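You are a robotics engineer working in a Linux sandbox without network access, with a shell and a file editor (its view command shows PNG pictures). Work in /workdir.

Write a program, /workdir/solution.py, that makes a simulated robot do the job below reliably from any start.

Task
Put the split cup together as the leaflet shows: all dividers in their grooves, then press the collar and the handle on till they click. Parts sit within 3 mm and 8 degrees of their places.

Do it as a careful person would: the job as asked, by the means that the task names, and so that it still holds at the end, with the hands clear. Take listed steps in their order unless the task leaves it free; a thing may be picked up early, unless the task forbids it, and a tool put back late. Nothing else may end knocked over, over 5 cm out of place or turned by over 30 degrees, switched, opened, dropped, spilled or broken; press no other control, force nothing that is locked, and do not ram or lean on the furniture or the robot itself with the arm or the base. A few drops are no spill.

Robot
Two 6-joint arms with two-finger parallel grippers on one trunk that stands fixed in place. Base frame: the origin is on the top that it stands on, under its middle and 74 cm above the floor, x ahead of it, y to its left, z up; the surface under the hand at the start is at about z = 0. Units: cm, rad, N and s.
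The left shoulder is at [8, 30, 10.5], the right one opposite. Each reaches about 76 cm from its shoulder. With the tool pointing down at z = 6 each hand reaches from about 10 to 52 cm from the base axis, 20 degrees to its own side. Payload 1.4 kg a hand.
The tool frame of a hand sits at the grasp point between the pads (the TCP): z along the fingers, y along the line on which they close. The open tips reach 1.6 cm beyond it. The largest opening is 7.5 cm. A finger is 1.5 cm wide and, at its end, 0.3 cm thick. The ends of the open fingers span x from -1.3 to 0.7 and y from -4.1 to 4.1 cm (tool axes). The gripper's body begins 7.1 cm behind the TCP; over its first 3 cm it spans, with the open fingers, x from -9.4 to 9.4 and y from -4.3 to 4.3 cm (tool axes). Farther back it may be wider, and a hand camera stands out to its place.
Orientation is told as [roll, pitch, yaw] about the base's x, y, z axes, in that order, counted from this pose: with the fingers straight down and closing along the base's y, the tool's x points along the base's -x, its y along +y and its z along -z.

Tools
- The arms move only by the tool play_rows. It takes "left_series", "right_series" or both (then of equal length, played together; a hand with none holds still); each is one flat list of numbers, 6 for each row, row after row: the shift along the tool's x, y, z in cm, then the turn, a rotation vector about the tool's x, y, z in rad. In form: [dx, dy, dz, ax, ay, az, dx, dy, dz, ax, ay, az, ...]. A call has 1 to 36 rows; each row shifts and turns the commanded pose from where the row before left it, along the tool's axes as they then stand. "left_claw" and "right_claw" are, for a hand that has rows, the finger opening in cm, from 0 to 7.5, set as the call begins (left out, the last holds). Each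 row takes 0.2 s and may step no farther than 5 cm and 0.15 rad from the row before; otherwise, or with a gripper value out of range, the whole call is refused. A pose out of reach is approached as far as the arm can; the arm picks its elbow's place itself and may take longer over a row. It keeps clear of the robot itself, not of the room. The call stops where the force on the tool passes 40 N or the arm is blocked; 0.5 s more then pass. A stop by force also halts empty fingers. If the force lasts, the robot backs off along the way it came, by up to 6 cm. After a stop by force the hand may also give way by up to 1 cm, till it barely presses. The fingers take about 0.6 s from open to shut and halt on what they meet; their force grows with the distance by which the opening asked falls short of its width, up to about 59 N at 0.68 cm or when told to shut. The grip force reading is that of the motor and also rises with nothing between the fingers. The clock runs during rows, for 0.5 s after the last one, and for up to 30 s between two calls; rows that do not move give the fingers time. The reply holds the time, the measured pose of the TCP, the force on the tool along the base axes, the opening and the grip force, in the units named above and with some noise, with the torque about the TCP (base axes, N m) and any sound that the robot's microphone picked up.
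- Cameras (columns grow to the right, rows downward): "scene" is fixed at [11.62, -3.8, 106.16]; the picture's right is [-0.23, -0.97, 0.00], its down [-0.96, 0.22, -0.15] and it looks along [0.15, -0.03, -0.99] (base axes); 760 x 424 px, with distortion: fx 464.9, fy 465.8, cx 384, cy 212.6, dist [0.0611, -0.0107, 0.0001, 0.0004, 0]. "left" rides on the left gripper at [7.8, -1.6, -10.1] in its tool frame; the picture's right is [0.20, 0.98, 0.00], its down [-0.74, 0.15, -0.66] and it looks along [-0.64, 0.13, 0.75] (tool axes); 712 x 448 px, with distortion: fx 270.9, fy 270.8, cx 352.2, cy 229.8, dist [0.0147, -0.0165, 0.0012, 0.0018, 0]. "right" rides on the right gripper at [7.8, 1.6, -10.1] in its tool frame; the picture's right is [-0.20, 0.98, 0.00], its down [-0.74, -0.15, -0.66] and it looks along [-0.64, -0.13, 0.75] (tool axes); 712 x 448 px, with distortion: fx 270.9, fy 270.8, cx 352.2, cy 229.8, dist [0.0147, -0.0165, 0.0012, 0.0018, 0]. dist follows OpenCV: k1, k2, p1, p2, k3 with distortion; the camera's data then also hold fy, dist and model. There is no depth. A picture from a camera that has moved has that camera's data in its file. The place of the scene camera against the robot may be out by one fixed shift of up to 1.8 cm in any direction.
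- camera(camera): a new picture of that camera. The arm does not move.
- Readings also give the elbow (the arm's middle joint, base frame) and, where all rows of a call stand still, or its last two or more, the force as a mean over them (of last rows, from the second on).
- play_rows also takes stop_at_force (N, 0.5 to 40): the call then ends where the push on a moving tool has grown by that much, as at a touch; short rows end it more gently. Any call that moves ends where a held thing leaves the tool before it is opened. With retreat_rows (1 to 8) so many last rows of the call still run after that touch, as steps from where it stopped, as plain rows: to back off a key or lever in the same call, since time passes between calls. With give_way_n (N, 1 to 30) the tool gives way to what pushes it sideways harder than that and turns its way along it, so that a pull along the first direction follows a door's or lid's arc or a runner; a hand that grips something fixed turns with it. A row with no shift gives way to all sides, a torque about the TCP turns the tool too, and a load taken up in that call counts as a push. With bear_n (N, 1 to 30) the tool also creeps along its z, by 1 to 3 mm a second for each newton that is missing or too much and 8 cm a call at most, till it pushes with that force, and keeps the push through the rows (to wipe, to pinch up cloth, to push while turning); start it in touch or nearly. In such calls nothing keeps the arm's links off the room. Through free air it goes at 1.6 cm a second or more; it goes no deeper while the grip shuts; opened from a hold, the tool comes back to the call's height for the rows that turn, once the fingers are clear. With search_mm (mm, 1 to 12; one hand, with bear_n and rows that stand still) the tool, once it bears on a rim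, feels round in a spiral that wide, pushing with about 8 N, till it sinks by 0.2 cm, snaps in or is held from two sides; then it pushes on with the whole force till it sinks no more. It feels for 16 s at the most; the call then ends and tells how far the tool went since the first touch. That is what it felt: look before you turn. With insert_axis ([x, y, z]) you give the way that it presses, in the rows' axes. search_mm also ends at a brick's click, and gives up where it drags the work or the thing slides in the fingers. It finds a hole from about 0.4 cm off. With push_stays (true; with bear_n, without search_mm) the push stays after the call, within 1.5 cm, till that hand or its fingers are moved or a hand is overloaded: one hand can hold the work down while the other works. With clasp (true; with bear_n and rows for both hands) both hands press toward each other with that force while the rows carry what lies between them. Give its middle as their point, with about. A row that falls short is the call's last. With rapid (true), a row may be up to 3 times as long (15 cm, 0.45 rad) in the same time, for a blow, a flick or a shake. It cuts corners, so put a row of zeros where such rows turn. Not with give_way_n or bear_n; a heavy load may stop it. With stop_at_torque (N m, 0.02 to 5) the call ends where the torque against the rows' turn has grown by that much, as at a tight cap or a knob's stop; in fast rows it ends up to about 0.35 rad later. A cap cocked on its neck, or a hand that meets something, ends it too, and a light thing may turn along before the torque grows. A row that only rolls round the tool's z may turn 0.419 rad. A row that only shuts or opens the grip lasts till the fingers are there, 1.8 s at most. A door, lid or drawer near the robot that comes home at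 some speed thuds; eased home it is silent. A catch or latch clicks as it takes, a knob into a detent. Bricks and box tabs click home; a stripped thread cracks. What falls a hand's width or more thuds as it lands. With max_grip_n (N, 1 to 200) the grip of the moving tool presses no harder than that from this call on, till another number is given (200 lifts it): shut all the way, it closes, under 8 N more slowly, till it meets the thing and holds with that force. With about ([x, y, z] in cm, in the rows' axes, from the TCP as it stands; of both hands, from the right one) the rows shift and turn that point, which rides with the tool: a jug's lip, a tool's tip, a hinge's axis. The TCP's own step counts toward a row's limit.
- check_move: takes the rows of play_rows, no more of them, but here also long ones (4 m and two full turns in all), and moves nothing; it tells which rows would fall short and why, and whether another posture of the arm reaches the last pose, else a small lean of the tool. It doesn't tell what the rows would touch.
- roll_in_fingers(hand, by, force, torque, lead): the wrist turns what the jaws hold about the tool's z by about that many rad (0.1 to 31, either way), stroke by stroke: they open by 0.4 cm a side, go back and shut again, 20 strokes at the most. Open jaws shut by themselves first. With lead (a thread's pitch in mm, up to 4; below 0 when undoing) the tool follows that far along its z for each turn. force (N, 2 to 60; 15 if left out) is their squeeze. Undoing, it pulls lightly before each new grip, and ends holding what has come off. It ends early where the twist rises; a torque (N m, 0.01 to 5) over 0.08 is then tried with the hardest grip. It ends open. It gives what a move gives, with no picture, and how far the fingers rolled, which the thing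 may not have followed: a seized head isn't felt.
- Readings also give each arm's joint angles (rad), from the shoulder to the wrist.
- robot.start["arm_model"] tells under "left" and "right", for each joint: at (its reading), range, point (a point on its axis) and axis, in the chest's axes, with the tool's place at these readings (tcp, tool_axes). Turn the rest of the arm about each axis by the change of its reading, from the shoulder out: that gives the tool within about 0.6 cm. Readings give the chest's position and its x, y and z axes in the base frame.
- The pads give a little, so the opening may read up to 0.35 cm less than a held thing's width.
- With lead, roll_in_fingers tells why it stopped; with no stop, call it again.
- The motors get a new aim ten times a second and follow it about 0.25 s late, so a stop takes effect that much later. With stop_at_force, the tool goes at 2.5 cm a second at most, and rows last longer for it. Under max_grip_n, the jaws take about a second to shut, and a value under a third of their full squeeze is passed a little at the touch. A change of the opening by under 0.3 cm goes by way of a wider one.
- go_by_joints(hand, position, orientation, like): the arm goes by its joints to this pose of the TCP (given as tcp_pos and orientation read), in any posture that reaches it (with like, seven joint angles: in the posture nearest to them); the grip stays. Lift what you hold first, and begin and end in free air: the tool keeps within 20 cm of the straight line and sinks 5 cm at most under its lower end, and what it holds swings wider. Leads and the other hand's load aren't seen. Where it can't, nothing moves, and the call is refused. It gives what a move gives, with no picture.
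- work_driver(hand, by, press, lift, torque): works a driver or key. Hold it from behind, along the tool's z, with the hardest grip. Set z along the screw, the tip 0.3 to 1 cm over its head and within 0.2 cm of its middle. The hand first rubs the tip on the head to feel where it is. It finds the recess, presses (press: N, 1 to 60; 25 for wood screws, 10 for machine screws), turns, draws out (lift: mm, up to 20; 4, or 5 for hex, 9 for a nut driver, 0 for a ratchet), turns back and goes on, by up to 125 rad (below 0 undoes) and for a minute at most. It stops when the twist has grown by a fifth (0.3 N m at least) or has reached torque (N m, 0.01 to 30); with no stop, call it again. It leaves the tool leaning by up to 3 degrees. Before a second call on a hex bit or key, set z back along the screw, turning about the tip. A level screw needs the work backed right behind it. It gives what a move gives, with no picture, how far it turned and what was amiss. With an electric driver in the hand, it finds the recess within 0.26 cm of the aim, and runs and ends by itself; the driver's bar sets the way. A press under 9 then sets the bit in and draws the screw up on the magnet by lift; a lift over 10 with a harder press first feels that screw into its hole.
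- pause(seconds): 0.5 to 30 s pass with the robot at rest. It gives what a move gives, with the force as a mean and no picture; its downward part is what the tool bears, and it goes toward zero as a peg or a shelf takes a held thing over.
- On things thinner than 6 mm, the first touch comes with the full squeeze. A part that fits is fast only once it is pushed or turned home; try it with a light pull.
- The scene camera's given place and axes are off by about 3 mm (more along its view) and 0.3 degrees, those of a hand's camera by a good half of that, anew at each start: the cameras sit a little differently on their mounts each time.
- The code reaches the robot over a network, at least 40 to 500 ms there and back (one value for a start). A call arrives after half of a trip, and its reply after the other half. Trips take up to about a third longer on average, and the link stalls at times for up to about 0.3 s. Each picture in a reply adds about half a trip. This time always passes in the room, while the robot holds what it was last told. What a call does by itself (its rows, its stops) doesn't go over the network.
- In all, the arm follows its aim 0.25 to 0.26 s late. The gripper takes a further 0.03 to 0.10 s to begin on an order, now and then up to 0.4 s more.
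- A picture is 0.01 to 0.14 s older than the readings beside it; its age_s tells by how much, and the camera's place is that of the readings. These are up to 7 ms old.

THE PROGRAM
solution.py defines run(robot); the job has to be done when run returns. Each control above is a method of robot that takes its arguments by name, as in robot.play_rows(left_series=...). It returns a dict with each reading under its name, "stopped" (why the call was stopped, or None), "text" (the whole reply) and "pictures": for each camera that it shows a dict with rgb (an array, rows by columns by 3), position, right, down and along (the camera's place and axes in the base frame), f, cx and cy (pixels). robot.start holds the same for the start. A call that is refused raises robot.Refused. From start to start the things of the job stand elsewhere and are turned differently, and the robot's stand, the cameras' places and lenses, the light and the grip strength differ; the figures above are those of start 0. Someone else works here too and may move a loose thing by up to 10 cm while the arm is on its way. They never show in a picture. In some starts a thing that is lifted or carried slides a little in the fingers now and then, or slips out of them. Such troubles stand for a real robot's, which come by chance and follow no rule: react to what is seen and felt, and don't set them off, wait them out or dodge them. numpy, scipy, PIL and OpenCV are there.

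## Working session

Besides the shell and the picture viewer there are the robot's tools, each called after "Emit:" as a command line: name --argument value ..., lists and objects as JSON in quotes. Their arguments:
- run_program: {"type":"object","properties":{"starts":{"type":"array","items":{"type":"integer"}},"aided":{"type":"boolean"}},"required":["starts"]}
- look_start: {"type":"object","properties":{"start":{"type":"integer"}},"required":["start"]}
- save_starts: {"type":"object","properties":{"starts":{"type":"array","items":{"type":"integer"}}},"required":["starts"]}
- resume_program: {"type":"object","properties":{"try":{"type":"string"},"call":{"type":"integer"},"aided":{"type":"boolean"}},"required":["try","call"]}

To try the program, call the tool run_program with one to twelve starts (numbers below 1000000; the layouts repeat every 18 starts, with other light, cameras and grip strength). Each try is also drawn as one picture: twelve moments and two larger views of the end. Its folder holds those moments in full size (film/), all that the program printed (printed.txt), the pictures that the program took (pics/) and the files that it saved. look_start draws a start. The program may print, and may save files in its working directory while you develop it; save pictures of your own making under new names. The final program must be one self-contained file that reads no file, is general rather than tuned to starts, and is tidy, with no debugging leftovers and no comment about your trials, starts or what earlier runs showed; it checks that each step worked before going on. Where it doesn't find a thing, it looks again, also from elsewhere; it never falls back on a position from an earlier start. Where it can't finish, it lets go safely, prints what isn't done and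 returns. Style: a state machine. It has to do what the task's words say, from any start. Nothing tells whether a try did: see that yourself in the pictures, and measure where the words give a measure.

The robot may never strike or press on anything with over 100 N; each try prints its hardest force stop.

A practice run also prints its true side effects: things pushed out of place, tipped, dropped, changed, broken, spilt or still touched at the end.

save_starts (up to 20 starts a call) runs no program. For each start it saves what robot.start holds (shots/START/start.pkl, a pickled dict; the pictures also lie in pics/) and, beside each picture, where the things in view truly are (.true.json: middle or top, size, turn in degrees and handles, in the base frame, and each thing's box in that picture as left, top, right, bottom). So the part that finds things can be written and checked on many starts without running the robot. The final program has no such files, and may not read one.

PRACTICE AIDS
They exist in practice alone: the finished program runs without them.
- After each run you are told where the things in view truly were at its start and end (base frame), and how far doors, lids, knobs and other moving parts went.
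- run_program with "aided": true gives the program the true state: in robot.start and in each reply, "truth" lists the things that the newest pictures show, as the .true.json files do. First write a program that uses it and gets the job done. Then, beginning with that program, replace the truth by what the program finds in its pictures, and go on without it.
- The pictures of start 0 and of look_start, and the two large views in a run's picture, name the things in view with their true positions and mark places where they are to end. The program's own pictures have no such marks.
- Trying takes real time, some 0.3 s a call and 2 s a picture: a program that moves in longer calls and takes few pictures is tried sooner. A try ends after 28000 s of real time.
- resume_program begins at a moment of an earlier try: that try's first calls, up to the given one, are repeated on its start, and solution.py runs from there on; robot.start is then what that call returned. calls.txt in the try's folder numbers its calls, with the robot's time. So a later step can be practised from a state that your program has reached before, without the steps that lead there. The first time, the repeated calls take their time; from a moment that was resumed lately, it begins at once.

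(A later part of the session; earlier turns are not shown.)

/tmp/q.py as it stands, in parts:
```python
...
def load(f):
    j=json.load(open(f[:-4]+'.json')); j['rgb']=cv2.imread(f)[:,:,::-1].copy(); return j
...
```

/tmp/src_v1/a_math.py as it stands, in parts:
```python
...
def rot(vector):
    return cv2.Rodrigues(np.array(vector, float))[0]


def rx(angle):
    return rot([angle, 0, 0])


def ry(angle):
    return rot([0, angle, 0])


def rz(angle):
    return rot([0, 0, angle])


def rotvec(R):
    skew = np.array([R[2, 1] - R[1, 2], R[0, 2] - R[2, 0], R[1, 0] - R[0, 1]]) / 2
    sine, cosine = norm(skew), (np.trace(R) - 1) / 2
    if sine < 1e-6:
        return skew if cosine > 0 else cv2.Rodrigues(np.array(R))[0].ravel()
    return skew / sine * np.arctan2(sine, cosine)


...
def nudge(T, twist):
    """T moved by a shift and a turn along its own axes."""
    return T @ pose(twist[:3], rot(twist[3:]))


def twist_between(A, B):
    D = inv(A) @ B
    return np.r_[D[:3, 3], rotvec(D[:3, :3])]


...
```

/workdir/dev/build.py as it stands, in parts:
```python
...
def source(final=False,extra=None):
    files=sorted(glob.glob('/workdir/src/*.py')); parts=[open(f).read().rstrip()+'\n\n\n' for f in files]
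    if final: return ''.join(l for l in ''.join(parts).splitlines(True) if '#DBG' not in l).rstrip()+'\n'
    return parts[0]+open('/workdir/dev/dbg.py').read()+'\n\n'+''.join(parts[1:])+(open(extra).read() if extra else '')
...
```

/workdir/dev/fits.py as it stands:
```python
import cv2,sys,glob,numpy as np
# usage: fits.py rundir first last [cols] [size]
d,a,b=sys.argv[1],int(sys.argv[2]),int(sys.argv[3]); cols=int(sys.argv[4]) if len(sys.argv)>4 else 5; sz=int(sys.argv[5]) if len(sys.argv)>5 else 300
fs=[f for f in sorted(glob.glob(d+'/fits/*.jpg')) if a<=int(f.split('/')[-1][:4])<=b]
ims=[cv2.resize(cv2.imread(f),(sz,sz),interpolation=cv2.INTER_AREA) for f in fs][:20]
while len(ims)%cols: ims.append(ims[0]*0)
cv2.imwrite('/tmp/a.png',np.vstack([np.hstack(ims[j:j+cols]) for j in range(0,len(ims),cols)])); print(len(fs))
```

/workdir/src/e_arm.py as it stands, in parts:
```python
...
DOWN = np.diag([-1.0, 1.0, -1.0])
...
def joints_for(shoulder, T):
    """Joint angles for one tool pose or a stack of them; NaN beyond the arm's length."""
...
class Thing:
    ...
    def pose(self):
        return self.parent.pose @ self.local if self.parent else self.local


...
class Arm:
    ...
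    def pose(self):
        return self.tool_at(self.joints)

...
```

```bash
cd /workdir; grep -n "STATE choose\|STATE find\|TROUBLE\|!!" runs/007_start7/log.txt | cut -c1-200; dev/lg 007_start7 200 400 | grep -v "^\[[0-9]*\] STATE \(align\|engage\|lower\|make_plan\)" | cut -c1-175
```

```text
29:[17 71s] STATE choose None
80:[53 133s] STATE choose first tall divider
134:[87 197s] STATE choose second tall divider
188:[121 254s] STATE choose first short divider
244:[165 324s] STATE choose second short divider
245:[165 324s] STATE find collar
259:[186 422s] TROUBLE the collar is not to be seen
261:[186 422s] STATE find collar
307:[222 534s] !! right None ['heard: snap']
372:[275 630s] STATE choose collar
419:[327 744s] !! right None ['heard: snap']
432:[333 750s] TROUBLE the handle does not sit right
507:[396 872s] TROUBLE the handle does not sit right
586:[458 985s] TROUBLE the handle does not sit right
655:[514 1087s] TROUBLE the handle does not sit right
[205] grasped [-.03 -. -.14 -. -. -.] right lag [.01 -.02 .12] F [1.91, .33, .12] open .76 grip 57.2
[206] lifted right lag [.21 .03 .57] F [.4, .4, -.9] open .76 grip 56.5
[207] STATE bring collar
[209] helper [23.12 .13 15.7] [.66 -.69 -.31] 23.378874353783306
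[211] l:collar merit .35 n 305 mis 1 [-. .03 -.03] [-.2 .1 .1] REJ
[211] arrived h=2.65 [-.13 .05 -.06] [. -.6 .1] sd [.03 .03 .05] [.5 .2 .3] inhand [-.06 . -.07 -.46 -1.39 .12]
[214] l:collar merit .39 n 305 mis 1 [-.01 .02 -.03] [. .1 .] REJ
[214] lined h=1.95 [-.06 -.08 -.03] [-.3 -.4 .2] sd [.03 .03 .05] [.4 .2 .3] inhand [-.06 . -.09 -.57 -1.44 .09]
[218] lined h=1.40 [.01 -.08 -.01] [-. .3 .1] sd [.03 .02 .03] [.3 .2 .2] inhand [-.06 -. -.1 -.63 -1.54 .13]
[219] pushed .0 [.04 .1 -.52] right lag [-.02 .06 -.2] F [.8, .7, -1.0] open .75 grip 57.3
[221] l:collar merit .35 n 297 mis 1 [-.01 .02 .01] [.1 .2 -.] REJ
[221] engaged h=1.05 [-.04 .02 -.51] [.3 .3 .1] sd [.03 .03 .06] [.3 .3 .3] inhand [-.06 -. -.09 -.61 -1.4 .16]
[222] !! right None ['heard: snap']
[222] home [-.01 .12 -.2] right lag [.03 .03 -.38] F [-1.0, -.2, 1.3] open .75 grip 56.6
[224] l:collar merit .34 n 298 mis 2 [. .02 .08] [.1 .2 -.] REJ
[224] home h=0.00 [-.06 -.02 -.2] [.1 .4 .] sd [.03 .03 .06] [.3 .3 .3] inhand [-.05 -. -.1 -.68 -1.28 .26]
[226] STATE check collar
[228] checked h=0.00 [-. -.02 -.04] [.1 -.5 .] sd [.03 .03 .05] [.3 .2 .3] inhand 
[228] [([29.4, -6.6, 8.7], -90.0, 0)]
[228] STATE press collar
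[228] PLAN right w7.5 at[. .2 3.2] z[-. -. -1.] x[-1. . .] room0.30 c0.5 | seat None | meet None | spot None
[236] pressed [-.03 -.05 .06] right lag [.01 .06 -.45] F [2.18, 1.97, 3.09] open 7.49 grip .1
[237] pressed [-.01 -.05 .13] right lag [.07 .09 -1.1] F [2.81, 2.46, 8.28] open 7.48 grip .1
[238] pressed [.03 -.02 .16] right lag [.16 .08 -1.78] F [3.72, 3.25, 12.2] open 7.48 grip .1
[239] pressed [.03 -.08 .19] right lag [.2 .16 -2.48] F [.84, 1.09, 13.33] open 7.48 grip .1
[240] pressed [.05 -.11 .23] right lag [.26 .2 -3.15] F [1.22, 1.43, 17.41] open 7.48 grip .1
[241] pressed [.09 -.11 .26] right lag [.32 .21 -3.84] F [.49, .3, 20.38] open 7.48 grip .0
[242] STATE check collar
[244] checked h=0.00 [. -.03 -.05] [-. -.1 -.] sd [.02 .03 .05] [.3 .3 .3] inhand 
[244] [([29.5, -6.7, 8.7], -90.0, 0)]
[244] STATE press collar
[244] PLAN right w7.5 at[. -.1 3.4] z[.2 -. -1.] x[-1. . -.2] room0.44 c0.6 | seat None | meet None | spot None
[250] pressed [.09 -.08 .06] right lag [.12 .1 -.43] F [2.61, 3.09, 5.81] open 7.48 grip .0
[251] pressed [.13 -.07 .12] right lag [.21 .13 -1.08] F [2.41, 3.08, 10.01] open 7.48 grip .0
[252] pressed [.13 -.1 .16] right lag [.24 .2 -1.77] F [1.57, 2.45, 13.84] open 7.49 grip .1
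[253] pressed [.15 -.14 .17] right lag [.31 .27 -2.48] F [-.21, .62, 15.28] open 7.48 grip .0
[254] pressed [.16 -.15 .21] right lag [.34 .3 -3.15] F [-.79, .74, 19.74] open 7.48 grip .0
[255] pressed [.21 -.16 .26] right lag [.41 .33 -3.81] F [-2.23, .13, 23.41] open 7.48 grip .1
[256] STATE check collar
[258] checked h=0.00 [.02 .02 -.06] [-.6 -.3 .2] sd [.02 .03 .06] [.4 .3 .3] inhand 
[258] [([29.6, -6.7, 8.7], -90.0, 0)]
[258] STATE press collar
[258] PLAN right w7.5 at[. -.4 3.5] z[.3 -. -.9] x[-.9 . -.3] room0.56 c0.7 | seat None | meet None | spot None
[267] pressed [.02 .02 .13] right lag [.02 .02 -.37] F [.57, .77, 4.06] open 7.48 grip .1
[268] pressed [.05 -.02 .19] right lag [.09 .11 -1.02] F [.73, 1.57, 8.58] open 7.45 grip .1
[269] pressed [.08 -.05 .24] right lag [.15 .19 -1.68] F [-.31, 1.55, 12.03] open 7.45 grip .1
[270] pressed [.09 -.08 .29] right lag [.19 .26 -2.34] F [-1.28, .95, 15.9] open 7.48 grip .0
[271] pressed [.12 -.1 .34] right lag [.25 .31 -3.] F [-3.21, -.16, 19.19] open 7.49 grip .1
[272] pressed [.16 -.09 .38] right lag [.32 .34 -3.67] F [-4.98, .03, 23.86] open 7.48 grip .1
[273] STATE check collar
[275] checked h=0.00 [.02 .04 -.06] [-1. -.6 -.1] sd [.03 .03 .06] [.3 .3 .3] inhand 
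[275] [([29.6, -6.6, 8.7], -90.0, 0)]
[275] STATE choose collar
[275] PLAN left w4.96 at[2. 1.2 .4] z[-.2 -.2 -1.] x[.6 .8 -.3] room0.28 c0.7 | seat right w1.6 at[2.3 . 1.5] z[. .3 -.9] x[-. -.9 -.3] room0.62 c0.4 | meet [23. 12. 13.]
[275] STATE pick handle
[278] l:cup merit .33 n 70 mis 0 [-.02 -.13 -.04] [-.2 .1 -.1] REJ
[281] l:cup merit .31 n 34 mis 0 [.04 -.03 .01] [. -. -.1] REJ
[285] grasped [-.02 . .01 . . .] left lag [.03 -.04 .04] F [-1.7, 1.36, -.17] open 4.88 grip 56.8
[286] lifted left lag [.01 .08 .23] F [-1.3, 1.0, -.6] open 4.88 grip 57.0
[287] l:cup merit .00 n 6 mis 0 [. . -.] [. . .] REJ
[287] STATE hand_over handle
[305] grasped [. -. -.06 . . -.] right lag [.02 .03 .1] F [.36, 1.11, .02] open 1.53 grip 56.6
[309] STATE bring handle
[311] helper [27.57 -3.04 18.44] [.3 -.62 -.72] 27.26942277043388
[313] l:cup merit .34 n 75 mis 0 [.07 -.11 .04] [. -.1 -.2] REJ
[313] arrived h=3.90 [-.5 .13 .51] [.7 -. 1.4] sd [.11 .06 .17] [.5 .6 .7] inhand [.1 -.03 .22 1.27 1.13 -.92]
[317] l:cup merit .27 n 75 mis 0 [-.04 -.06 -.05] [-.3 . .2] REJ
[317] lined h=3.20 [-.01 .03 -.02] [.1 . .] sd [.09 .06 .15] [.5 .5 .7] inhand [.1 -.03 .24 1.28 1.18 -.92]
[322] l:cup merit .31 n 72 mis 1 [-.01 -.08 -.03] [-.3 . .3] REJ
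[322] lined h=2.65 [-.05 -.02 -.03] [.1 -.1 -.1] sd [.08 .05 .15] [.4 .5 .7] inhand [.09 -.03 .27 1.24 1.33 -.9]
[323] pushed .0 [-.11 .18 -.42] right lag [-.08 -.11 -.29] F [.2, .9, .9] open 1.53 grip 57.3
[325] l:cup merit .26 n 72 mis 0 [-.03 -.05 -.03] [-.2 . .1] REJ
[325] engaged h=2.30 [-.17 .09 -.41] [.4 -. -.2] sd [.07 .05 .13] [.4 .5 .7] inhand [.08 -.03 .28 1.21 1.4 -.9]
[326] lowered [-.16 .14 1.7] right lag [-.08 -.12 -1.32] F [.8, -1.3, 11.5] open 1.53 grip 57.6
[327] !! right None ['heard: snap']
[327] home [-.27 .15 -.38] right lag [-.13 -.24 -.61] F [1.9, 1.1, 5.5] open 1.53 grip 57.1
[329] l:cup merit .27 n 73 mis 1 [.01 -.06 .] [-.2 -. .2] REJ
[329] home h=0.00 [-.45 .07 -.25] [. .8 -.] sd [.08 .05 .12] [.4 .5 .7] inhand [.07 -.02 .29 1.1 1.37 -.79]
[331] STATE check handle
[332] l:cup merit .19 n 73 mis 0 [-.02 -.01 -.02] [-. . .] REJ
[333] checked h=0.00 [-.58 .01 -.3] [.9 -.6 .5] sd [.09 .05 .12] [.6 .7 .8] inhand 
[333] [([29.5, -15.4, 5.4], -91.0, 0)]
[333] TROUBLE the handle does not sit right
[333] STATE recover handle
[334] PLAN right w1.6 at[2.5 . 1.5] z[. .5 -.9] x[-. -.9 -.5] room0.71 c0.3 | seat right w1.6 at[2.5 . 1.5] z[. .5 -.9] x[-. -.9 -.5] room0.67 c0.6 | meet None | spot Non
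[334] STATE pick handle
[340] r:cup merit .33 n 142 mis 1 [-.05 -.14 -.05] [-.2 . .1] REJ
[344] grasped [-.05 . -.06 . -.01 .] right lag [.17 -.03 .07] F [1.55, .1, .86] open 1.74 grip 56.7
[345] lifted right lag [.31 .32 .81] F [.4, -.1, -5.0] open 1.72 grip 56.5
[346] r:cup merit .31 n 125 mis 10 [.47 -.52 -.41] [-.9 -.7 -.3] REJ
[346] STATE bring handle
[348] helper [21.26 -7.35 19.49] [.48 -.61 -.63] 27.382100151475072
[349] r:cup merit .10 n 133 mis 1 [-.05 .32 .16] [.5 .1 -.1] REJ
[350] l:cup merit .17 n 485 mis 18 [1.72 .12 1.8] [1. -3.2 -.5] REJ
[350] l:handle merit .38 n 73 mis 13 [1.32 -.49 1.59] [.6 -2.2 -1.6] REJ
[350] arrived h=3.90 [.41 -.01 .14] [.2 -.4 -.5] sd [.21 .24 .27] [.8 1.4 1.1] inhand [.22 -.16 -.03 .07 1.38 -.41]
[355] r:cup merit .13 n 195 mis 5 [-.03 -.73 -.29] [-1. -.2 .4] REJ
[356] l:cup merit .21 n 426 mis 19 [1.93 .42 1.44] [1.2 -2.9 -.5] REJ
[356] lined h=3.20 [.08 -.14 .09] [-.2 .3 -.9] sd [.21 .22 .25] [.7 1.1 .9] inhand [.25 -.17 -.09 .21 1.03 .06]
[361] r:cup merit .16 n 169 mis 5 [.12 -.65 -.35] [-1. -.3 .2] REJ
[362] l:cup merit .33 n 57 mis 2 [-.14 .31 .1] [.3 . .2] REJ
[362] lined h=2.65 [.01 -.2 -.08] [-.4 -.1 -.3] sd [.22 .23 .24] [.7 1. .9] inhand [.26 -.18 -.07 .16 .95 .25]
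[365] r:cup merit .16 n 172 mis 5 [-.13 -.66 -.11] [-.7 . .5] REJ
[366] l:cup merit .33 n 166 mis 11 [-.02 .66 .55] [.6 -.5 .3] REJ
[366] lined h=2.65 [-.09 -.07 -.06] [-.1 .1 -.2] sd [.22 .23 .24] [.6 .9 .8] inhand [.25 -.19 -.06 .13 .9 .42]
[367] pushed .0 [-.14 .18 -.38] right lag [-.12 -.1 -.31] F [.2, -1.0, -1.0] open 1.72 grip 57.3
[368] r:cup merit .14 n 151 mis 3 [.16 -.49 -.35] [-.8 -.4 .1] REJ
[369] l:cup merit .12 n 256 mis 20 [.09 .94 .7] [1.2 -.5 .4] REJ
[369] l:handle merit .37 n 46 mis 0 [-.02 .02 .01] [.1 . .] REJ
[369] engaged h=2.30 [-.19 .06 -.33] [.3 .4 -.2] sd [.23 .25 .25] [.7 .9 .9] inhand [.26 -.2 -.05 .07 .83 .48]
[370] lowered [.05 . .34] right lag [-.06 .05 .06] F [-.7, -.2, -1.7] open 1.72 grip 56.9
[371] home [-.03 -.01 -.14] right lag [.01 -.01 -.21] F [.1, -.7, 2.7] open 1.72 grip 56.8
[372] r:cup merit .10 n 142 mis 4 [.08 -.67 -.33] [-1. -.3 .3] REJ
[373] l:handle merit .00 n 4 mis 0 [. . .] [. . .] REJ
[373] home h=0.00 [.22 -.52 -.27] [-.9 .1 -.4] sd [.2 .22 .23] [.6 .9 .8] inhand [.28 -.19 -.08 .17 .57 .64]
[375] STATE check handle
[377] r:cup merit .21 n 139 mis 0 [.05 -.14 -.1] [-.3 -.1 -.1] REJ
[377] checked h=0.00 [-.08 .24 -.2] [-.9 -5.1 -.5] sd [.18 .14 .17] [.5 .8 .7] inhand 
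[377] [([29.3, -16.3, 6.3], -90.0, 0)]
[377] STATE press handle
[377] PLAN right w0 at[.3 .2 2.9] z[-. -.1 -1.] x[-1. . .] room0.32 c1.0 | seat None | meet None | spot None
[380] r:cup merit .27 n 242 mis 7 [.93 -.48 -.33] [-1.1 -1.3 -.2] REJ
[383] r:cup merit .23 n 191 mis 10 [.86 .44 -.4] [.1 -1.1 -.7] REJ
[388] pressed [.18 -1.29 .01] right lag [.17 1.33 -.43] F [2.08, -4.09, 13.96] open .0 grip 41.3
[389] pressed [.19 -1.27 .06] right lag [.24 1.35 -1.08] F [2.67, -3.08, 19.35] open .0 grip 41.1
[390] pressed [.22 -1.23 .13] right lag [.33 1.36 -1.7] F [2.74, -3.65, 23.43] open .0 grip 41.7
[391] pressed [.24 -1.22 .19] right lag [.4 1.39 -2.36] F [1.56, -4.27, 26.24] open .0 grip 41.4
[392] pressed [.4 -1.26 .45] right lag [.62 1.46 -2.8] F [.87, -4.39, 29.5] open .0 grip 41.3
[393] pressed [.41 -1.2 .65] right lag [.68 1.44 -3.28] F [.93, -5.91, 32.81] open .0 grip 41.5
[394] STATE check handle
[396] r:cup merit .30 n 114 mis 1 [.33 -.1 -.12] [-.3 -.4 -.2] REJ
[396] checked h=0.00 [.78 .2 -.03] [-.7 1.2 1.4] sd [.25 .27 .24] [.8 .7 .8] inhand 
[396] [([29.2, -15.9, 6.3], -90.0, 0)]
[396] TROUBLE the handle does not sit right
[396] STATE recover handle
[396] PLAN right w1.6 at[2.3 . 1.5] z[-. .4 -.9] x[-. -.9 -.4] room0.59 c0.1 | seat right w1.6 at[2.3 . 1.5] z[. .3 -.9] x[-. -.9 -.3] room0.61 c0.4 | meet None | spot No
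[396] STATE pick handle
[398] r:cup merit .34 n 222 mis 2 [.36 -.47 -.31] [-.8 -.6 -.1] REJ
[400] r:cup merit .37 n 186 mis 3 [.41 -.47 -.28] [-.7 -.6 -.1] REJ
```

```bash
cd /workdir; W=150 dev/lg 007_start7 286 333 all | grep merit; python3 dev/fits.py runs/007_start7 320 333 4 380
```

```text
[287] l:cup merit .00 n 6 mis 0 [. . -.] [. . .] REJ
[287] l:handle merit .71 n 114 mis 0 [-.04 -.01 -.06] [.8 -.1 .] 
[289] l:cup merit .50 n 78 mis 1 [-.12 -.16 -.24] [-.5 .2 .1] 
[289] l:handle merit .72 n 114 mis 0 [. -.01 -.] [.1 -. .2] 
[291] r:handle merit .56 n 89 mis 2 [-.1 .71 .39] [1. .2 .1] 
[296] r:handle merit .62 n 102 mis 0 [-. .02 -.] [-.1 -. .] 
[300] r:handle merit .64 n 98 mis 0 [-.04 .03 -.] [-.1 . .] 
[308] r:handle merit .74 n 85 mis 3 [.01 .11 -.4] [1.4 -.2 -.1] 
[312] r:cup merit .54 n 157 mis 2 [.34 -.04 -.12] [-.4 -.3 -.7] 
[312] r:handle merit .47 n 82 mis 0 [-.07 -. -.05] [.1 -1.2 .1] 
[313] l:cup merit .34 n 75 mis 0 [.07 -.11 .04] [. -.1 -.2] REJ
[313] l:handle merit .65 n 78 mis 4 [.51 -.25 .75] [.7 -.1 .1] 
[316] r:cup merit .65 n 119 mis 0 [-.04 -.08 -.02] [-.1 . .] 
[316] r:handle merit .44 n 83 mis 0 [-.01 -. -.03] [. -.1 -.] 
[317] l:cup merit .27 n 75 mis 0 [-.04 -.06 -.05] [-.3 . .2] REJ
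[317] l:handle merit .50 n 70 mis 0 [.01 -.01 -.03] [-. .1 .] 
[321] r:cup merit .63 n 120 mis 0 [-.01 -.05 -.02] [-. -. .1] 
[321] r:handle merit .44 n 83 mis 0 [-.01 -. -.01] [-. -.1 -.] 
[322] l:cup merit .31 n 72 mis 1 [-.01 -.08 -.03] [-.3 . .3] REJ
[322] l:handle merit .49 n 56 mis 1 [. -.01 -.06] [-. -.2 -.1] 
[324] r:cup merit .62 n 114 mis 0 [-. .01 .02] [. . -.] 
[324] r:handle merit .46 n 83 mis 0 [-. -. -.] [-. -.1 -.] 
[325] l:cup merit .26 n 72 mis 0 [-.03 -.05 -.03] [-.2 . .1] REJ
[325] l:handle merit .49 n 36 mis 0 [-.01 -. -.02] [-. -.1 .] 
[328] r:cup merit .50 n 96 mis 1 [.14 -.03 -.12] [-.2 -.2 -.2] 
[328] r:handle merit .51 n 81 mis 1 [-.01 -.01 -.01] [-.1 . -.1] 
[329] l:cup merit .27 n 73 mis 1 [.01 -.06 .] [-.2 -. .2] REJ
[332] l:cup merit .19 n 73 mis 0 [-.02 -.01 -.02] [-. . .] REJ
[332] l:handle merit .55 n 36 mis 1 [-.09 -.04 -.21] [.4 .6 .2] 
[333] r:cup merit .52 n 132 mis 0 [-.02 -. .01] [. . .] 
[333] r:handle merit .57 n 116 mis 3 [-.11 -.06 .18] [.6 -2. .3] 
15
```

View /tmp/a.png

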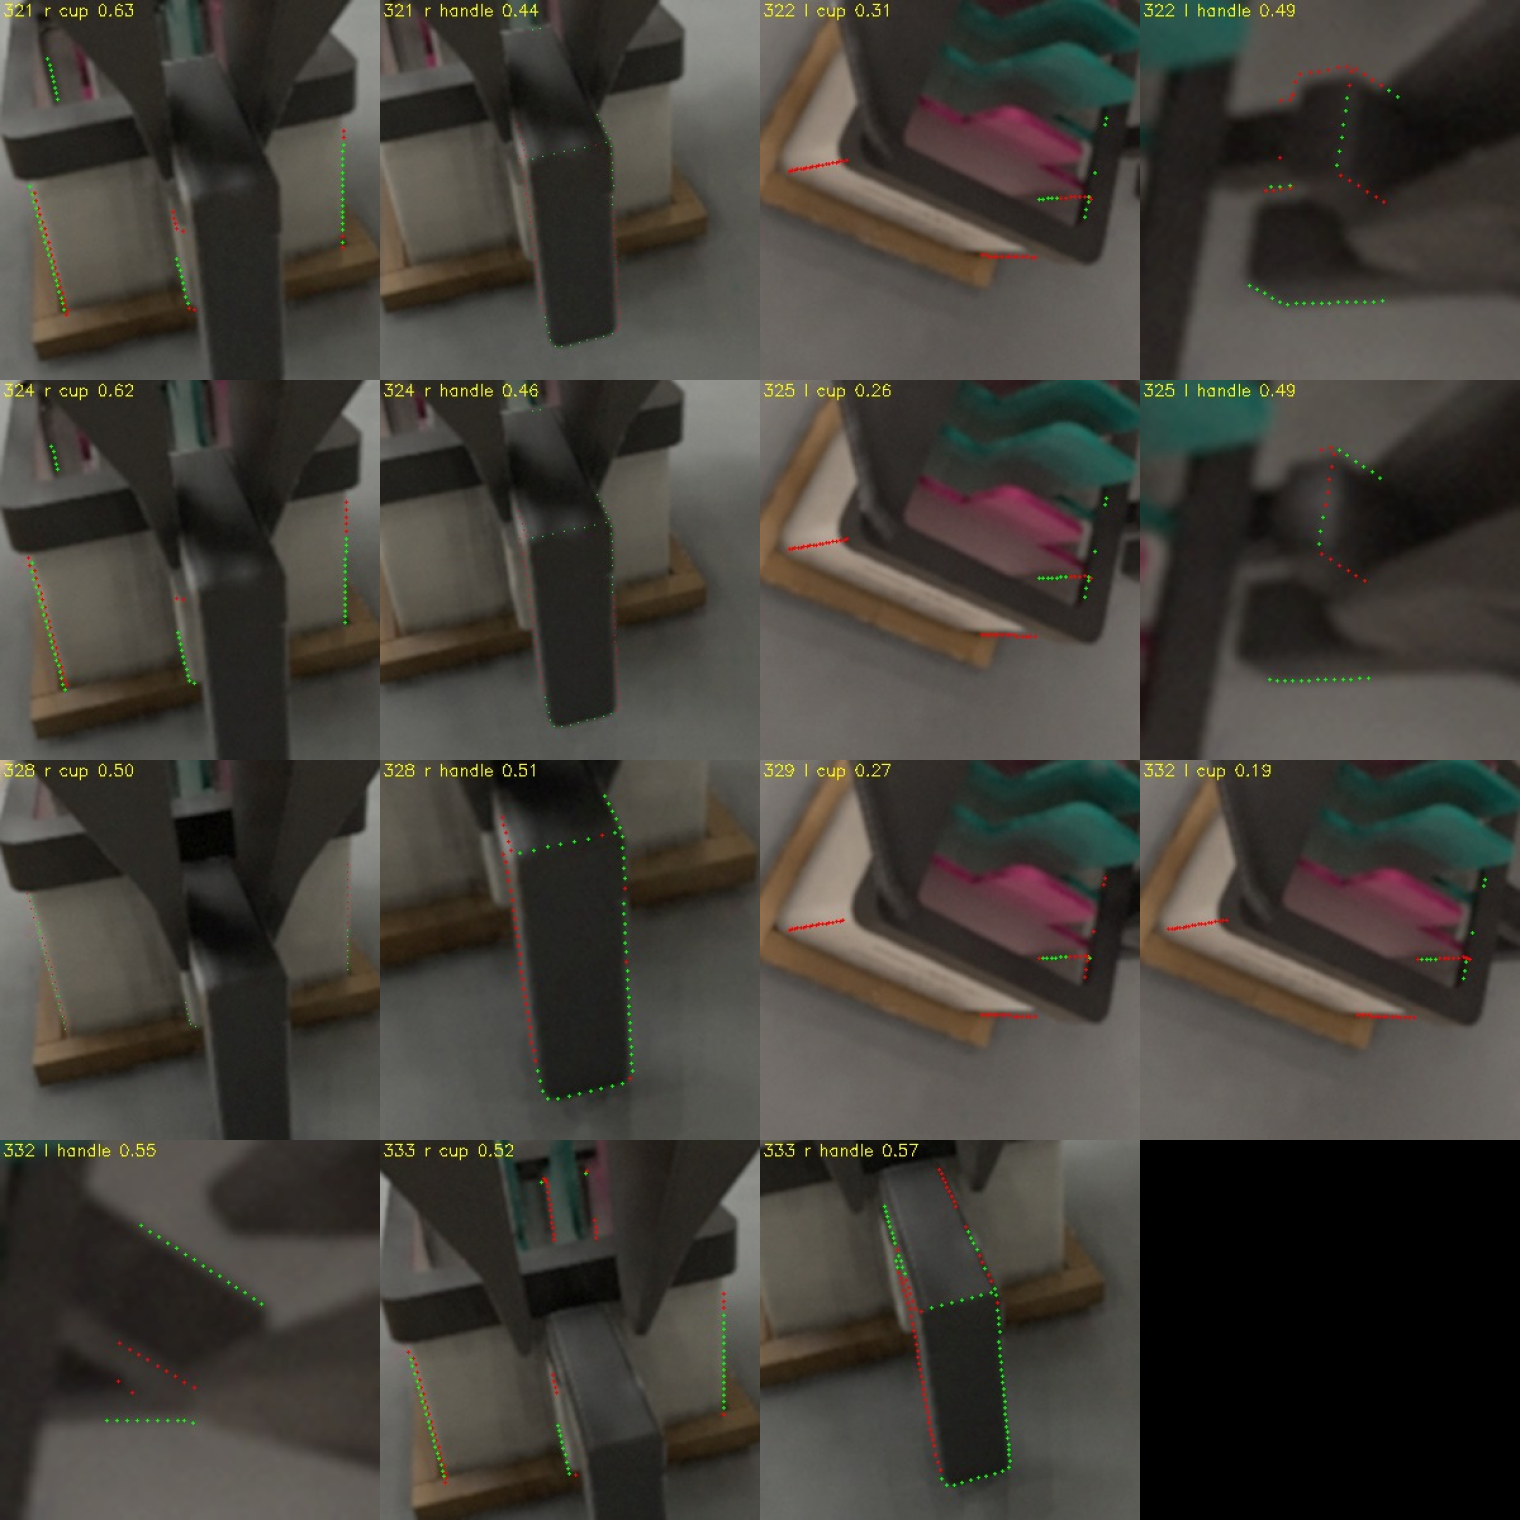

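```bash
cd /workdir; for s in 2 6 15 17; do echo == $s; grep -h "STATE engage\|pushed\|engaged\|TROUBLE\|heard\|checked" runs/007_start$s/log.txt | sed 's/  */ /g; s/\[ /[/g; s/ \]/]/g; s/ [0-9]*s\]/]/; s/ sd .*//; s/ divider//; s/\([ [-]\)0\./\1./g; s/ open.*//' | grep -v "pushed .0 " | awk '/STATE engage/{printf "\n%s %s %s:",$1,$4,$5; next} /engaged/{printf " %s%s %s",$4,$5,$6; next} /pushed/{printf " W"; next} /checked/{printf " | chk %s %s %s",$4,$5,$6;next} {printf " {%s}",$0}' | head -12 | cut -c1-250; echo; done; dev/lg 007_start17 140 184 | cut -c1-150
```

```text
== 2

[37] first tall: [-.01-.02 -.72] | chk [.04 .03 -.02]
[80] second tall: [-.01.1 -.01] W [.02.1 -.08] W [.03.09 -.09] {[90] TROUBLE the second tall does not go in}
[105] second tall: [.01-.02 -.02] W [-.01-.01 -.94] | chk [.05 .05 .01]
[149] first short: [.09.05 -.62] | chk [.06 -.01 .01]
[182] second short: [-.02.05 -.41] | chk [. .05 .04] {[235] TROUBLE the left hand was stopped}
[252] collar : [.11.06 -.18] W [.04.07 -.93] | chk [-.04 .05 -.02] {[276] !! left None ['heard: snap']} | chk [-.02 -.01 .03] | chk [-.03 -.02 .] | chk [-.02 -. -.]
[362] handle : [-.01-. -.31] W [.12-.09 -.86] {[370] !! left None ['heard: snap']} | chk [.08 -.14 -.11] | chk [.22 .24 -.95] | chk [-.88 .19 -1.41] {[410] TROUBLE the handle does not sit right}
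[439] handle : [-.05-.13 -.27] W [-.07-.25 -.91] | chk [-.48 -.04 -.15] | chk [.26 .16 .28] {[474] TROUBLE the handle does not sit right}
[510] handle : [-.08-.04 -.43] | chk [-.33 .23 .12] {[521] TROUBLE the handle does not sit right}
[550] handle : [-.16.05 -.69] | chk [-.53 .09 .12] {[561] TROUBLE the handle does not sit right}

== 6

[54] first tall: [-.09.08 -.01] W [-.04-. -.94] | chk [-.02 .02 -.]
[90] second tall: [-.01.02 -.73] | chk [.02 .03 -.02]
[131] first short: [-.02-.01 -.61] | chk [.07 .07 -.]
[171] second short: [.05-.03 -.54] | chk [.05 .06 -.01]
[274] collar : [-.02-.03 -.6] {[278] !! right None ['heard: snap']} | chk [-.01 . -.19] | chk [.02 .02 -.13] | chk [-. .02 -.08] | chk [.02 .03 -.06] {[358] TROUBLE no grip takes the handle to its seat} {[359] TROUBLE no grip takes the handle to its 

== 15

[40] first tall: [.09.04 -.74] | chk [-.01 -.01 .02]
[79] second tall: [.04.03 -.51] | chk [-.05 .02 .03]
[116] first short: [.04-.01 -.68] | chk [.06 .05 .03]
[152] second short: [.08.13 -.03] W [.1.23 .01] W [.11.29 .01] {[162] TROUBLE the second short does not go in} {[163] TROUBLE no grip takes the second short to its seat} {[164] TROUBLE no grip takes the second short to its seat} {[165] TROUBLE no gri

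== 17

[44] first tall: [.07-.01 -.47] | chk [.02 .03 -.04]
[81] second tall: [-.07.01 -.62] | chk [-.04 .06 .01]
[118] first short: [-.04.03 -.55] | chk [.01 .07 .02]
[169] second short: [-.07.38 -.03] W [-.12.48 -.03] W [-.15.54 -.02] {[179] TROUBLE the second short does not go in} {[180] TROUBLE no grip takes the second short to its seat} {[181] TROUBLE no grip takes the second short to its seat} {[182] TROUBLE 

[144] grasped [-.18 -. -.12 . -. -.] right lag [.1 .12 .26] F [.5, 1.54, .72] open .2 grip 56.9
[145] lifted right lag [-.01 .04 -.48] F [-1.8, -2.9, -1.4] open .2 grip 57.3
[146] STATE bring second short
[148] helper [25.86 1.73 14.9] [.48 -.66 -.57] 23.08025564780971
[150] arrived h=7.75 [-.01 -.16 -.07] [-.4 -1.2 .1] sd [.04 .02 .04] [.2 .4 .2] inhand [-.31 -.04 -.22 .13 -.74 -.09]
[150] STATE align second short
[155] lined h=7.05 [.24 .05 -.26] [-.1 -.2 -.1] sd [.04 .02 .03] [.2 .3 .2] inhand [-.31 -.04 -.22 .09 -.77 -.1]
[159] lined h=6.50 [.19 .11 -.09] [-.1 -.3 -.2] sd [.04 .02 .03] [.2 .3 .2] inhand [-.32 -.04 -.23 .09 -.78 -.12]
[164] lined h=6.50 [.2 .03 -.09] [-. -.2 -.] sd [.04 .02 .03] [.2 .3 .2] inhand [-.32 -.04 -.23 .06 -.76 -.14]
[169] lined h=6.50 [.21 .08 -.04] [-.1 -.2 -.3] sd [.04 .02 .03] [.2 .3 .2] inhand [-.32 -.04 -.23 .07 -.75 -.13]
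[169] STATE engage second short
[170] pushed .0 [-.27 .31 .05] right lag [-.26 -.18 -.69] F [1.1, .9, 4.7] open .2 grip 56.8
[172] engaged h=6.15 [-.07 .38 -.03] [.7 .5 -.3] sd [.04 .02 .03] [.2 .3 .2] inhand [-.33 -.04 -.22 .05 -.83 -.11]
[173] pushed 1.0 [-.34 .46 .05] right lag [-.27 -.13 -1.03] F [-3.4, -1.8, 3.2] open .2 grip 56.6
[175] engaged h=6.15 [-.12 .48 -.03] [1.6 1.4 -1.] sd [.04 .02 .03] [.2 .3 .2] inhand [-.33 -.04 -.22 .04 -.82 -.08]
[176] pushed 1.5 [-.33 .53 .04] right lag [-.28 -.13 -1.4] F [-2.5, -.5, 5.5] open .2 grip 57.0
[178] engaged h=6.15 [-.15 .54 -.02] [2.3 1.6 -1.3] sd [.04 .02 .03] [.2 .3 .2] inhand [-.33 -.04 -.23 .04 -.79 -.06]
[179] TROUBLE the second short does not go in
[179] STATE recover second short
[180] STATE make_plan second short
[180] no plan
[180] TROUBLE no grip takes the second short to its seat
[180] STATE recover second short
[181] STATE make_plan second short
[181] no plan
[181] TROUBLE no grip takes the second short to its seat
[181] STATE recover second short
[182] STATE make_plan second short
[182] no plan
[182] TROUBLE no grip takes the second short to its seat
[182] STATE finish second short
[184] STATE report second short
```

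```bash
cd /workdir; cat > dev/jl.py <<'E'
import sys,pickle; sys.path.insert(0,'/workdir/dev'); from build import source
exec(source())
def series(d,side):
    start,log=pickle.load(open(d+'/calls.pkl','rb'))
    def rp(r): a,b,c=r[side+'_orientation']; return pose(r[side+'_tcp_pos'],rz(c)@ry(b)@rx(a)@DOWN)
    sh=np.array([6,30 if side=='left' else -30,10.5]); T=rp(start); out=[]
    for i,(n,k,r) in enumerate(log,1):
        if n=='play_rows' and side+'_series' in k:
            for row in np.reshape(k[side+'_series'],(-1,6)): T=nudge(T,row)
            out.append((i,joints_for(sh,T),joints_for(sh,rp(r)),T,rp(r),r))
    return out
if __name__=='__main__':
    d,side,a,b=sys.argv[1],sys.argv[2],int(sys.argv[3]),int(sys.argv[4]); S=series(d,side); np.set_printoptions(precision=1)
    for p,s in zip(S,S[1:]):
        if a<=s[0]<=b: print(s[0],'dcmd',(1000*(s[1]-p[1])).round().astype(int),'dread',(1000*(s[2]-p[2])).round().astype(int),'lag',(1000*(s[1]-s[2])).round().astype(int),'dxyz',(10*(s[3]-p[3])[:3,3]),(10*(s[4]-p[4])[:3,3]))
E
python3 dev/jl.py runs/007_start17 right 135 179 | sed 's/  */ /g; s/\[ /[/g'; W=110 dev/lg 007_start17 153 178 all | grep merit
```

```text
135 dcmd [-3 -25 137 -110 10 -5] dread [-1 0 108 -92 5 0] lag [0 -1 -15 6 2 -2] dxyz [2. 4.4 -21.4] [2.1 4.8 -26.8]
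136 dcmd [-4 -29 35 -20 3 -2] dread [-2 -30 41 -26 -1 -5] lag [-2 -1 -21 12 5 0] dxyz [0.6 -2.1 5.2] [0.1 -1.5 3.9]
137 dcmd [-3 1 -7 7 3 2] dread [-4 -10 5 -3 6 1] lag [-1 10 -34 21 2 1] dxyz [0.7 -0.6 1.4] [0.7 -0.8 3.6]
138 dcmd [1 11 -13 10 -3 1] dread [0 10 -24 17 1 0] lag [0 11 -22 13 -1 3] dxyz [-0. 0.2 -2.2] [0. 0.1 1.4]
140 dcmd [0 -27 154 -124 2 -3] dread [2 -10 139 -118 -2 -1] lag [-1 -6 -8 6 3 0] dxyz [0.3 2. -26.5] [0.6 2.8 -31. ]
141 dcmd [-3 -19 19 -5 0 1] dread [-1 -16 5 5 0 0] lag [-3 -9 5 -3 3 1] dxyz [0.2 -2.8 3.8] [-0.5 -2.1 6. ]
142 dcmd [-2 -3 13 -10 0 1] dread [-3 -3 8 -5 1 2] lag [-2 -8 10 -8 2 0] dxyz [0.7 -0.6 -2.2] [0.9 -0.9 -0.8]
143 dcmd [1 0 5 -5 -1 -1] dread [1 -5 21 -13 -1 -2] lag [-2 -4 -5 0 2 0] dxyz [-0.2 0.3 -1.4] [-0.6 -0.7 -3.4]
144 dcmd [0 0 0 0 0 0] dread [0 -6 13 -9 4 0] lag [-2 2 -18 9 -2 0] dxyz [0. 0. 0.] [-0.6 -0.2 -0.6]
145 dcmd [0 34 -161 127 0 0] dread [-1 18 -148 119 1 0] lag [-1 18 -30 17 -3 -1] dxyz [-0.3 -0.4 24.9] [-0.1 -0.7 29.7]
147 dcmd [-434 -799 870 93 168 428] dread [-429 -781 841 115 156 423] lag [-6 0 -2 -5 9 5] dxyz [0.5 -257.1 49.1] [0.5 -256.9 47.3]
151 dcmd [-14 -22 51 -44 16 9] dread [-19 -20 49 -43 22 9] lag [-1 -2 0 -6 3 5] dxyz [1.1 -1.6 -6.5] [1.4 -1.7 -6.1]
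152 dcmd [0 1 6 -1 -11 2] dread [2 -3 8 -3 -9 -1] lag [-3 3 -2 -3 1 9] dxyz [0.8 -1.9 -2.4] [-0.1 -1.3 -1.6]
153 dcmd [-2 4 -2 3 -2 3] dread [-5 1 6 -3 1 7] lag [0 6 -10 3 -2 6] dxyz [0.8 -0.6 -0.8] [1. -1.1 -1.7]
156 dcmd [7 -2 14 -18 0 -5] dread [4 -1 12 -16 0 -2] lag [2 6 -8 1 -3 3] dxyz [-0.5 2.2 -2.8] [0.1 1.6 -2.6]
157 dcmd [-2 -3 5 -1 -1 1] dread [-2 -1 6 -2 -1 0] lag [2 4 -9 2 -3 3] dxyz [-0.1 -1.2 -0.8] [0. -0.8 -1.3]
160 dcmd [4 -3 1 -3 3 -2] dread [3 1 -2 0 2 1] lag [3 0 -6 -1 -2 0] dxyz [-1.1 1.5 0.9] [-0.4 1.1 0.3]
161 dcmd [-3 -2 3 2 -2 0] dread [0 -1 0 -1 -2 -1] lag [0 0 -3 2 -2 1] dxyz [-0. -1.6 -0.5] [0.1 -0.1 0.2]
162 dcmd [-4 -1 3 3 -1 1] dread [-4 -2 2 4 1 3] lag [0 1 -3 1 -4 -2] dxyz [-0.1 -1.5 -0.7] [-0.2 -1.7 -0.3]
165 dcmd [3 1 -4 -2 2 -4] dread [4 -1 1 -1 -1 -2] lag [0 3 -8 0 -1 -4] dxyz [-0.2 1.7 0.9] [-0.8 0.7 0. ]
166 dcmd [-4 2 0 -2 -1 -2] dread [-2 0 1 0 0 -4] lag [-1 5 -8 -1 -2 -2] dxyz [1.2 -0.7 -0.5] [0.3 -0.5 0. ]
167 dcmd [-2 2 0 -1 -1 2] dread [-2 3 -3 0 0 -1] lag [-1 4 -5 -2 -3 0] dxyz [0.9 -0.2 -0.5] [1. 0.2 0.1]
170 dcmd [1 -7 47 -40 0 -1] dread [-1 -10 28 -36 2 1] lag [1 7 15 -6 -5 -2] dxyz [-0.6 -0. -10. ] [1.9 1.4 -3.7]
173 dcmd [1 -3 18 -16 0 -1] dread [0 -23 28 -29 -4 -10] lag [2 28 5 7 -1 8] dxyz [-0.3 -0. -4. ] [-0.2 -0.6 -0.6]
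176 dcmd [1 -2 18 -16 0 -1] dread [4 -15 17 -19 -7 -8] lag [-2 40 6 10 6 15] dxyz [-0.3 -0. -4. ] [-0.2 0. -0.3]
179 dcmd [-3 21 -111 92 1 3] dread [-3 50 -85 89 4 9] lag [-2 11 -20 13 3 9] dxyz [2.3 0.7 22.9] [-0.2 -0.7 7.3]
[154] r:cup merit .86 n 357 mis 2 [-.09 .08 .13] [.2 .3 .1] 
[154] r:second short merit .90 n 88 mis 0 [. -.01 .01] [-.1 -. .] 
[155] l:cup merit .64 n 367 mis 0 [-. -.01 .] [-. . -.] 
[155] l:second short merit .89 n 109 mis 1 [-.02 .02 -.01] [. -. -.] 
[158] r:cup merit .86 n 335 mis 1 [.04 -.06 -.07] [-.1 -.1 .] 
[158] r:second short merit .90 n 86 mis 0 [.01 -.01 .] [-. -. -.] 
[159] l:cup merit .64 n 360 mis 0 [-. . .01] [. . -.] 
[159] l:second short merit .89 n 109 mis 1 [-.01 .02 .01] [.1 . .] 
[163] r:cup merit .85 n 337 mis 0 [.02 .04 -.01] [-. . -.1] 
[163] r:second short merit .90 n 86 mis 0 [.01 -.01 .] [-.1 -. .] 
[164] l:cup merit .63 n 360 mis 0 [-. . .] [. . -.] 
[164] l:second short merit .89 n 108 mis 0 [-. .01 .] [. . .] 
[168] r:cup merit .85 n 341 mis 0 [-.05 .01 .03] [. .1 .] 
[168] r:second short merit .90 n 87 mis 0 [.01 -. .] [-. -. -.] 
[169] l:cup merit .64 n 360 mis 0 [-. -. .] [-. . -.] 
[169] l:second short merit .89 n 109 mis 0 [-.01 .02 .] [. -. .] 
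[171] r:cup merit .84 n 345 mis 1 [.01 -.03 -.04] [. -.1 .1] 
[171] r:second short merit .90 n 82 mis 0 [. -.01 .] [-.1 -. -.] 
[172] l:cup merit .64 n 361 mis 0 [-. -. -.] [-. . -.] 
[172] l:second short merit .89 n 103 mis 1 [-.03 .02 -.] [.1 .1 .] 
[174] r:cup merit .83 n 345 mis 1 [-.06 .03 .] [. .1 -.1] 
[174] r:second short merit .90 n 81 mis 0 [.01 -.01 -.] [-.1 -. -.1] 
[175] l:cup merit .65 n 365 mis 1 [-.01 .02 .] [-. -. .] 
[175] l:second short merit .88 n 103 mis 0 [-.01 .02 .] [. -. .1] 
[177] r:cup merit .79 n 345 mis 0 [-.03 .06 .02] [.1 . -.] 
[177] r:second short merit .90 n 83 mis 0 [.01 -. -.] [-.1 -. -.] 
[178] l:cup merit .65 n 358 mis 3 [-.02 .03 -.] [-. -. .] 
[178] l:second short merit .88 n 105 mis 1 [-.01 .02 .01] [. . .] 
```

```bash
cd /workdir; cat > dev/jm.py <<'E'
import sys,pickle; sys.path.insert(0,'/workdir/dev'); from build import source
exec(source())
d,side,a,b=sys.argv[1],sys.argv[2],int(sys.argv[3]),int(sys.argv[4])
start,log=pickle.load(open(d+'/calls.pkl','rb'))
def rp(r): a,b,c=r[side+'_orientation']; return pose(r[side+'_tcp_pos'],rz(c)@ry(b)@rx(a)@DOWN)
def fr(p): return pose(p['position'],rot(rotvec(np.c_[p['right'],p['down'],p['along']])))
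M=inv(rp(start))@fr(start['pictures'][side]); print(M[:3,3]); last=rp(start)
for i,(n,k,r) in enumerate(log,1):
    if n=='play_rows': T=rp(r); t=r['time']; what=n+(' mine' if side+'_series' in k else '')
    elif k['camera']==side: T=fr(r['pictures'][side])@inv(M); what='pic'; t=r.get('time')
    else: continue
    if a<=i<=b: print(i,what,t,(10*(T-last)[:3,3]).round(1),(1000*twist_between(last,T)[3:]).round(), r.get(side+'_joint angles') if i%2==9 else '')
    last=T
E
python3 dev/jm.py runs/007_start17 right 139 176; python3 - <<'E'
import pickle
start,log=pickle.load(open('/workdir/runs/007_start17/calls.pkl','rb'))
r=log[152][2]; print({k:v for k,v in r.items() if k not in('truth',)}); r=log[153][2]; print({k:v for k,v in r.items() if k not in('truth','pictures')}, {k:v for k,v in r['pictures']['right'].items() if k!='png'})
E
```

```text
[  7.66   1.55 -10.05]
139 pic None [ 0.2 -1.8 -0.8] [ 2.  5. -1.] 
140 play_rows mine 303.1 [  0.4   4.6 -30.2] [-5.  7.  3.] 
141 play_rows mine 304.4 [-0.5 -2.1  6. ] [ 2. -6. -0.] 
142 play_rows mine 305.7 [ 0.9 -0.9 -0.8] [-0. -0.  0.] 
143 play_rows mine 306.9 [-0.6 -0.7 -3.4] [-0.  3.  2.] 
144 play_rows mine 308.8 [-0.6 -0.2 -0.6] [-3. -3. -0.] 
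145 play_rows mine 310.6 [-0.1 -0.7 29.7] [  3. -11.  -2.] 
146 pic None [ 0.6 -1.6 -0.6] [ 1. -1.  3.] 
147 play_rows mine 317.1 [  -0.1 -255.3   47.9] [-14.  41.   6.] 
148 play_rows 321.6 [ 0.1  0.1 -0.2] [-0.  0. -0.] 
149 pic None [ 1.  -2.1 -1.9] [1. 8. 6.] 
151 play_rows mine 325.5 [ 0.3  0.3 -4. ] [  0. -33.  -3.] 
152 play_rows mine 326.8 [-0.1 -1.3 -1.6] [5. 7. 1.] 
153 play_rows mine 328.0 [ 1.  -1.1 -1.7] [-0.  1. -1.] 
154 pic None [ 0.5 -1.8 -0.6] [2. 2. 1.] 
156 play_rows mine 331.4 [-0.4  3.4 -2. ] [-1. -4. -5.] 
157 play_rows mine 332.6 [ 0.  -0.8 -1.3] [-0.  2.  2.] 
158 pic None [ 0.6 -2.  -1.1] [-0.  7.  4.] 
160 play_rows mine 335.3 [-1.   3.1  1.4] [-2. -9. -8.] 
161 play_rows mine 336.6 [ 0.1 -0.1  0.2] [ 2.  0. -0.] 
162 play_rows mine 337.8 [-0.2 -1.7 -0.3] [-1.  2.  2.] 
163 pic None [ 0.6 -1.7 -1.5] [2. 5. 5.] 
165 play_rows mine 340.6 [-1.4  2.4  1.5] [-3. -5. -7.] 
166 play_rows mine 341.9 [ 0.3 -0.5  0. ] [ 1. -0.  6.] 
167 play_rows mine 343.1 [1.  0.2 0.1] [ 1. -0.  2.] 
168 pic None [ 0.6 -2.  -0.9] [2. 3. 3.] 
170 play_rows mine 346.8 [ 1.3  3.4 -2.8] [  9. -16. -10.] 
171 pic None [ 0.2 -1.8 -1.1] [1. 6. 0.] 
173 play_rows mine 356.4 [-0.4  1.2  0.5] [ 17. -20.   1.] 
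174 pic None [ 0.3 -1.4 -0.7] [2. 2. 3.] 
176 play_rows mine 365.7 [-0.5  1.4  0.4] [12. -8. -5.] 
{'stopped': None, 'text': "time: 328.0\nleft_tcp_pos: [25.39, 2.09, 14.63]\nleft_orientation: [-1.006, 0.016, 0.26]\nleft_wrist_force: [0.9, 0.8, 0.3]\nleft_ft_torque: [0.02, -0.03, -0.01]\nleft_opening: 7.49\nleft_grip_force: 0.1\nleft_joint angles: [0.578, -0.291, 0.0, 2.405, 0.169, 0.963, 1.133]\nleft_elbow: [1.11, 32.94, 35.83]\nright_tcp_pos: [26.92, -9.14, 17.56]\nright_orientation: [0.077, -0.498, 1.45]\nright_wrist_force: [1.2, 0.7, 0.0]\nright_ft_torque: [-0.03, 0.07, -0.04]\nright_opening: 0.2\nright_grip_force: 56.8\nright_joint angles: [0.656, -0.065, 0.0, 1.7, 1.199, 1.168, -0.75]\nright_elbow: [6.23, -29.81, 36.78]\nright joints allow a turn about the tool's z of: [2.967, -1.222]\nchest position: [-0.0, 0.02, 10.49]\nchest axes: [[1.0, 0.0, 0.0], [0.0, 1.0, 0.0], [0.0, 0.0, 1.0]]", 'time': 328.0, 'left_tcp_pos': [25.39, 2.09, 14.63], 'left_orientation': [-1.006, 0.016, 0.26], 'left_wrist_force': [0.9, 0.8, 0.3], 'left_ft_torque': [0.02, -0.03, -0.01], 'left_opening': 7.49, 'left_grip_force': 0.1, 'left_joint angles': [0.578, -0.291, 0.0, 2.405, 0.169, 0.963, 1.133], 'left_elbow': [1.11, 32.94, 35.83], 'right_tcp_pos': [26.92, -9.14, 17.56], 'right_orientation': [0.077, -0.498, 1.45], 'right_wrist_force': [1.2, 0.7, 0.0], 'right_ft_torque': [-0.03, 0.07, -0.04], 'right_opening': 0.2, 'right_grip_force': 56.8, 'right_joint angles': [0.656, -0.065, 0.0, 1.7, 1.199, 1.168, -0.75], 'right_elbow': [6.23, -29.81, 36.78], "right joints allow a turn about the tool's z of": [2.967, -1.222], 'chest position': [-0.0, 0.02, 10.49], 'chest axes': [[1.0, 0.0, 0.0], [0.0, 1.0, 0.0], [0.0, 0.0, 1.0]], 'pictures': {}}
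{'stopped': None, 'text': 'taken', 'taken': ''} {'position': array([ 24.79, -20.7 ,  22.77]), 'right': array([-0.9525,  0.2583,  0.1614]), 'down': array([0.2411, 0.3151, 0.9179]), 'along': array([ 0.1861,  0.9132, -0.3624]), 'f': 270.9, 'cx': 352.2, 'cy': 229.8, 'fy': 270.8, 'dist': array([ 0.0147, -0.0165,  0.0012,  0.0018,  0.    ]), 'model': 'radial', 'age_s': 0.033}
```

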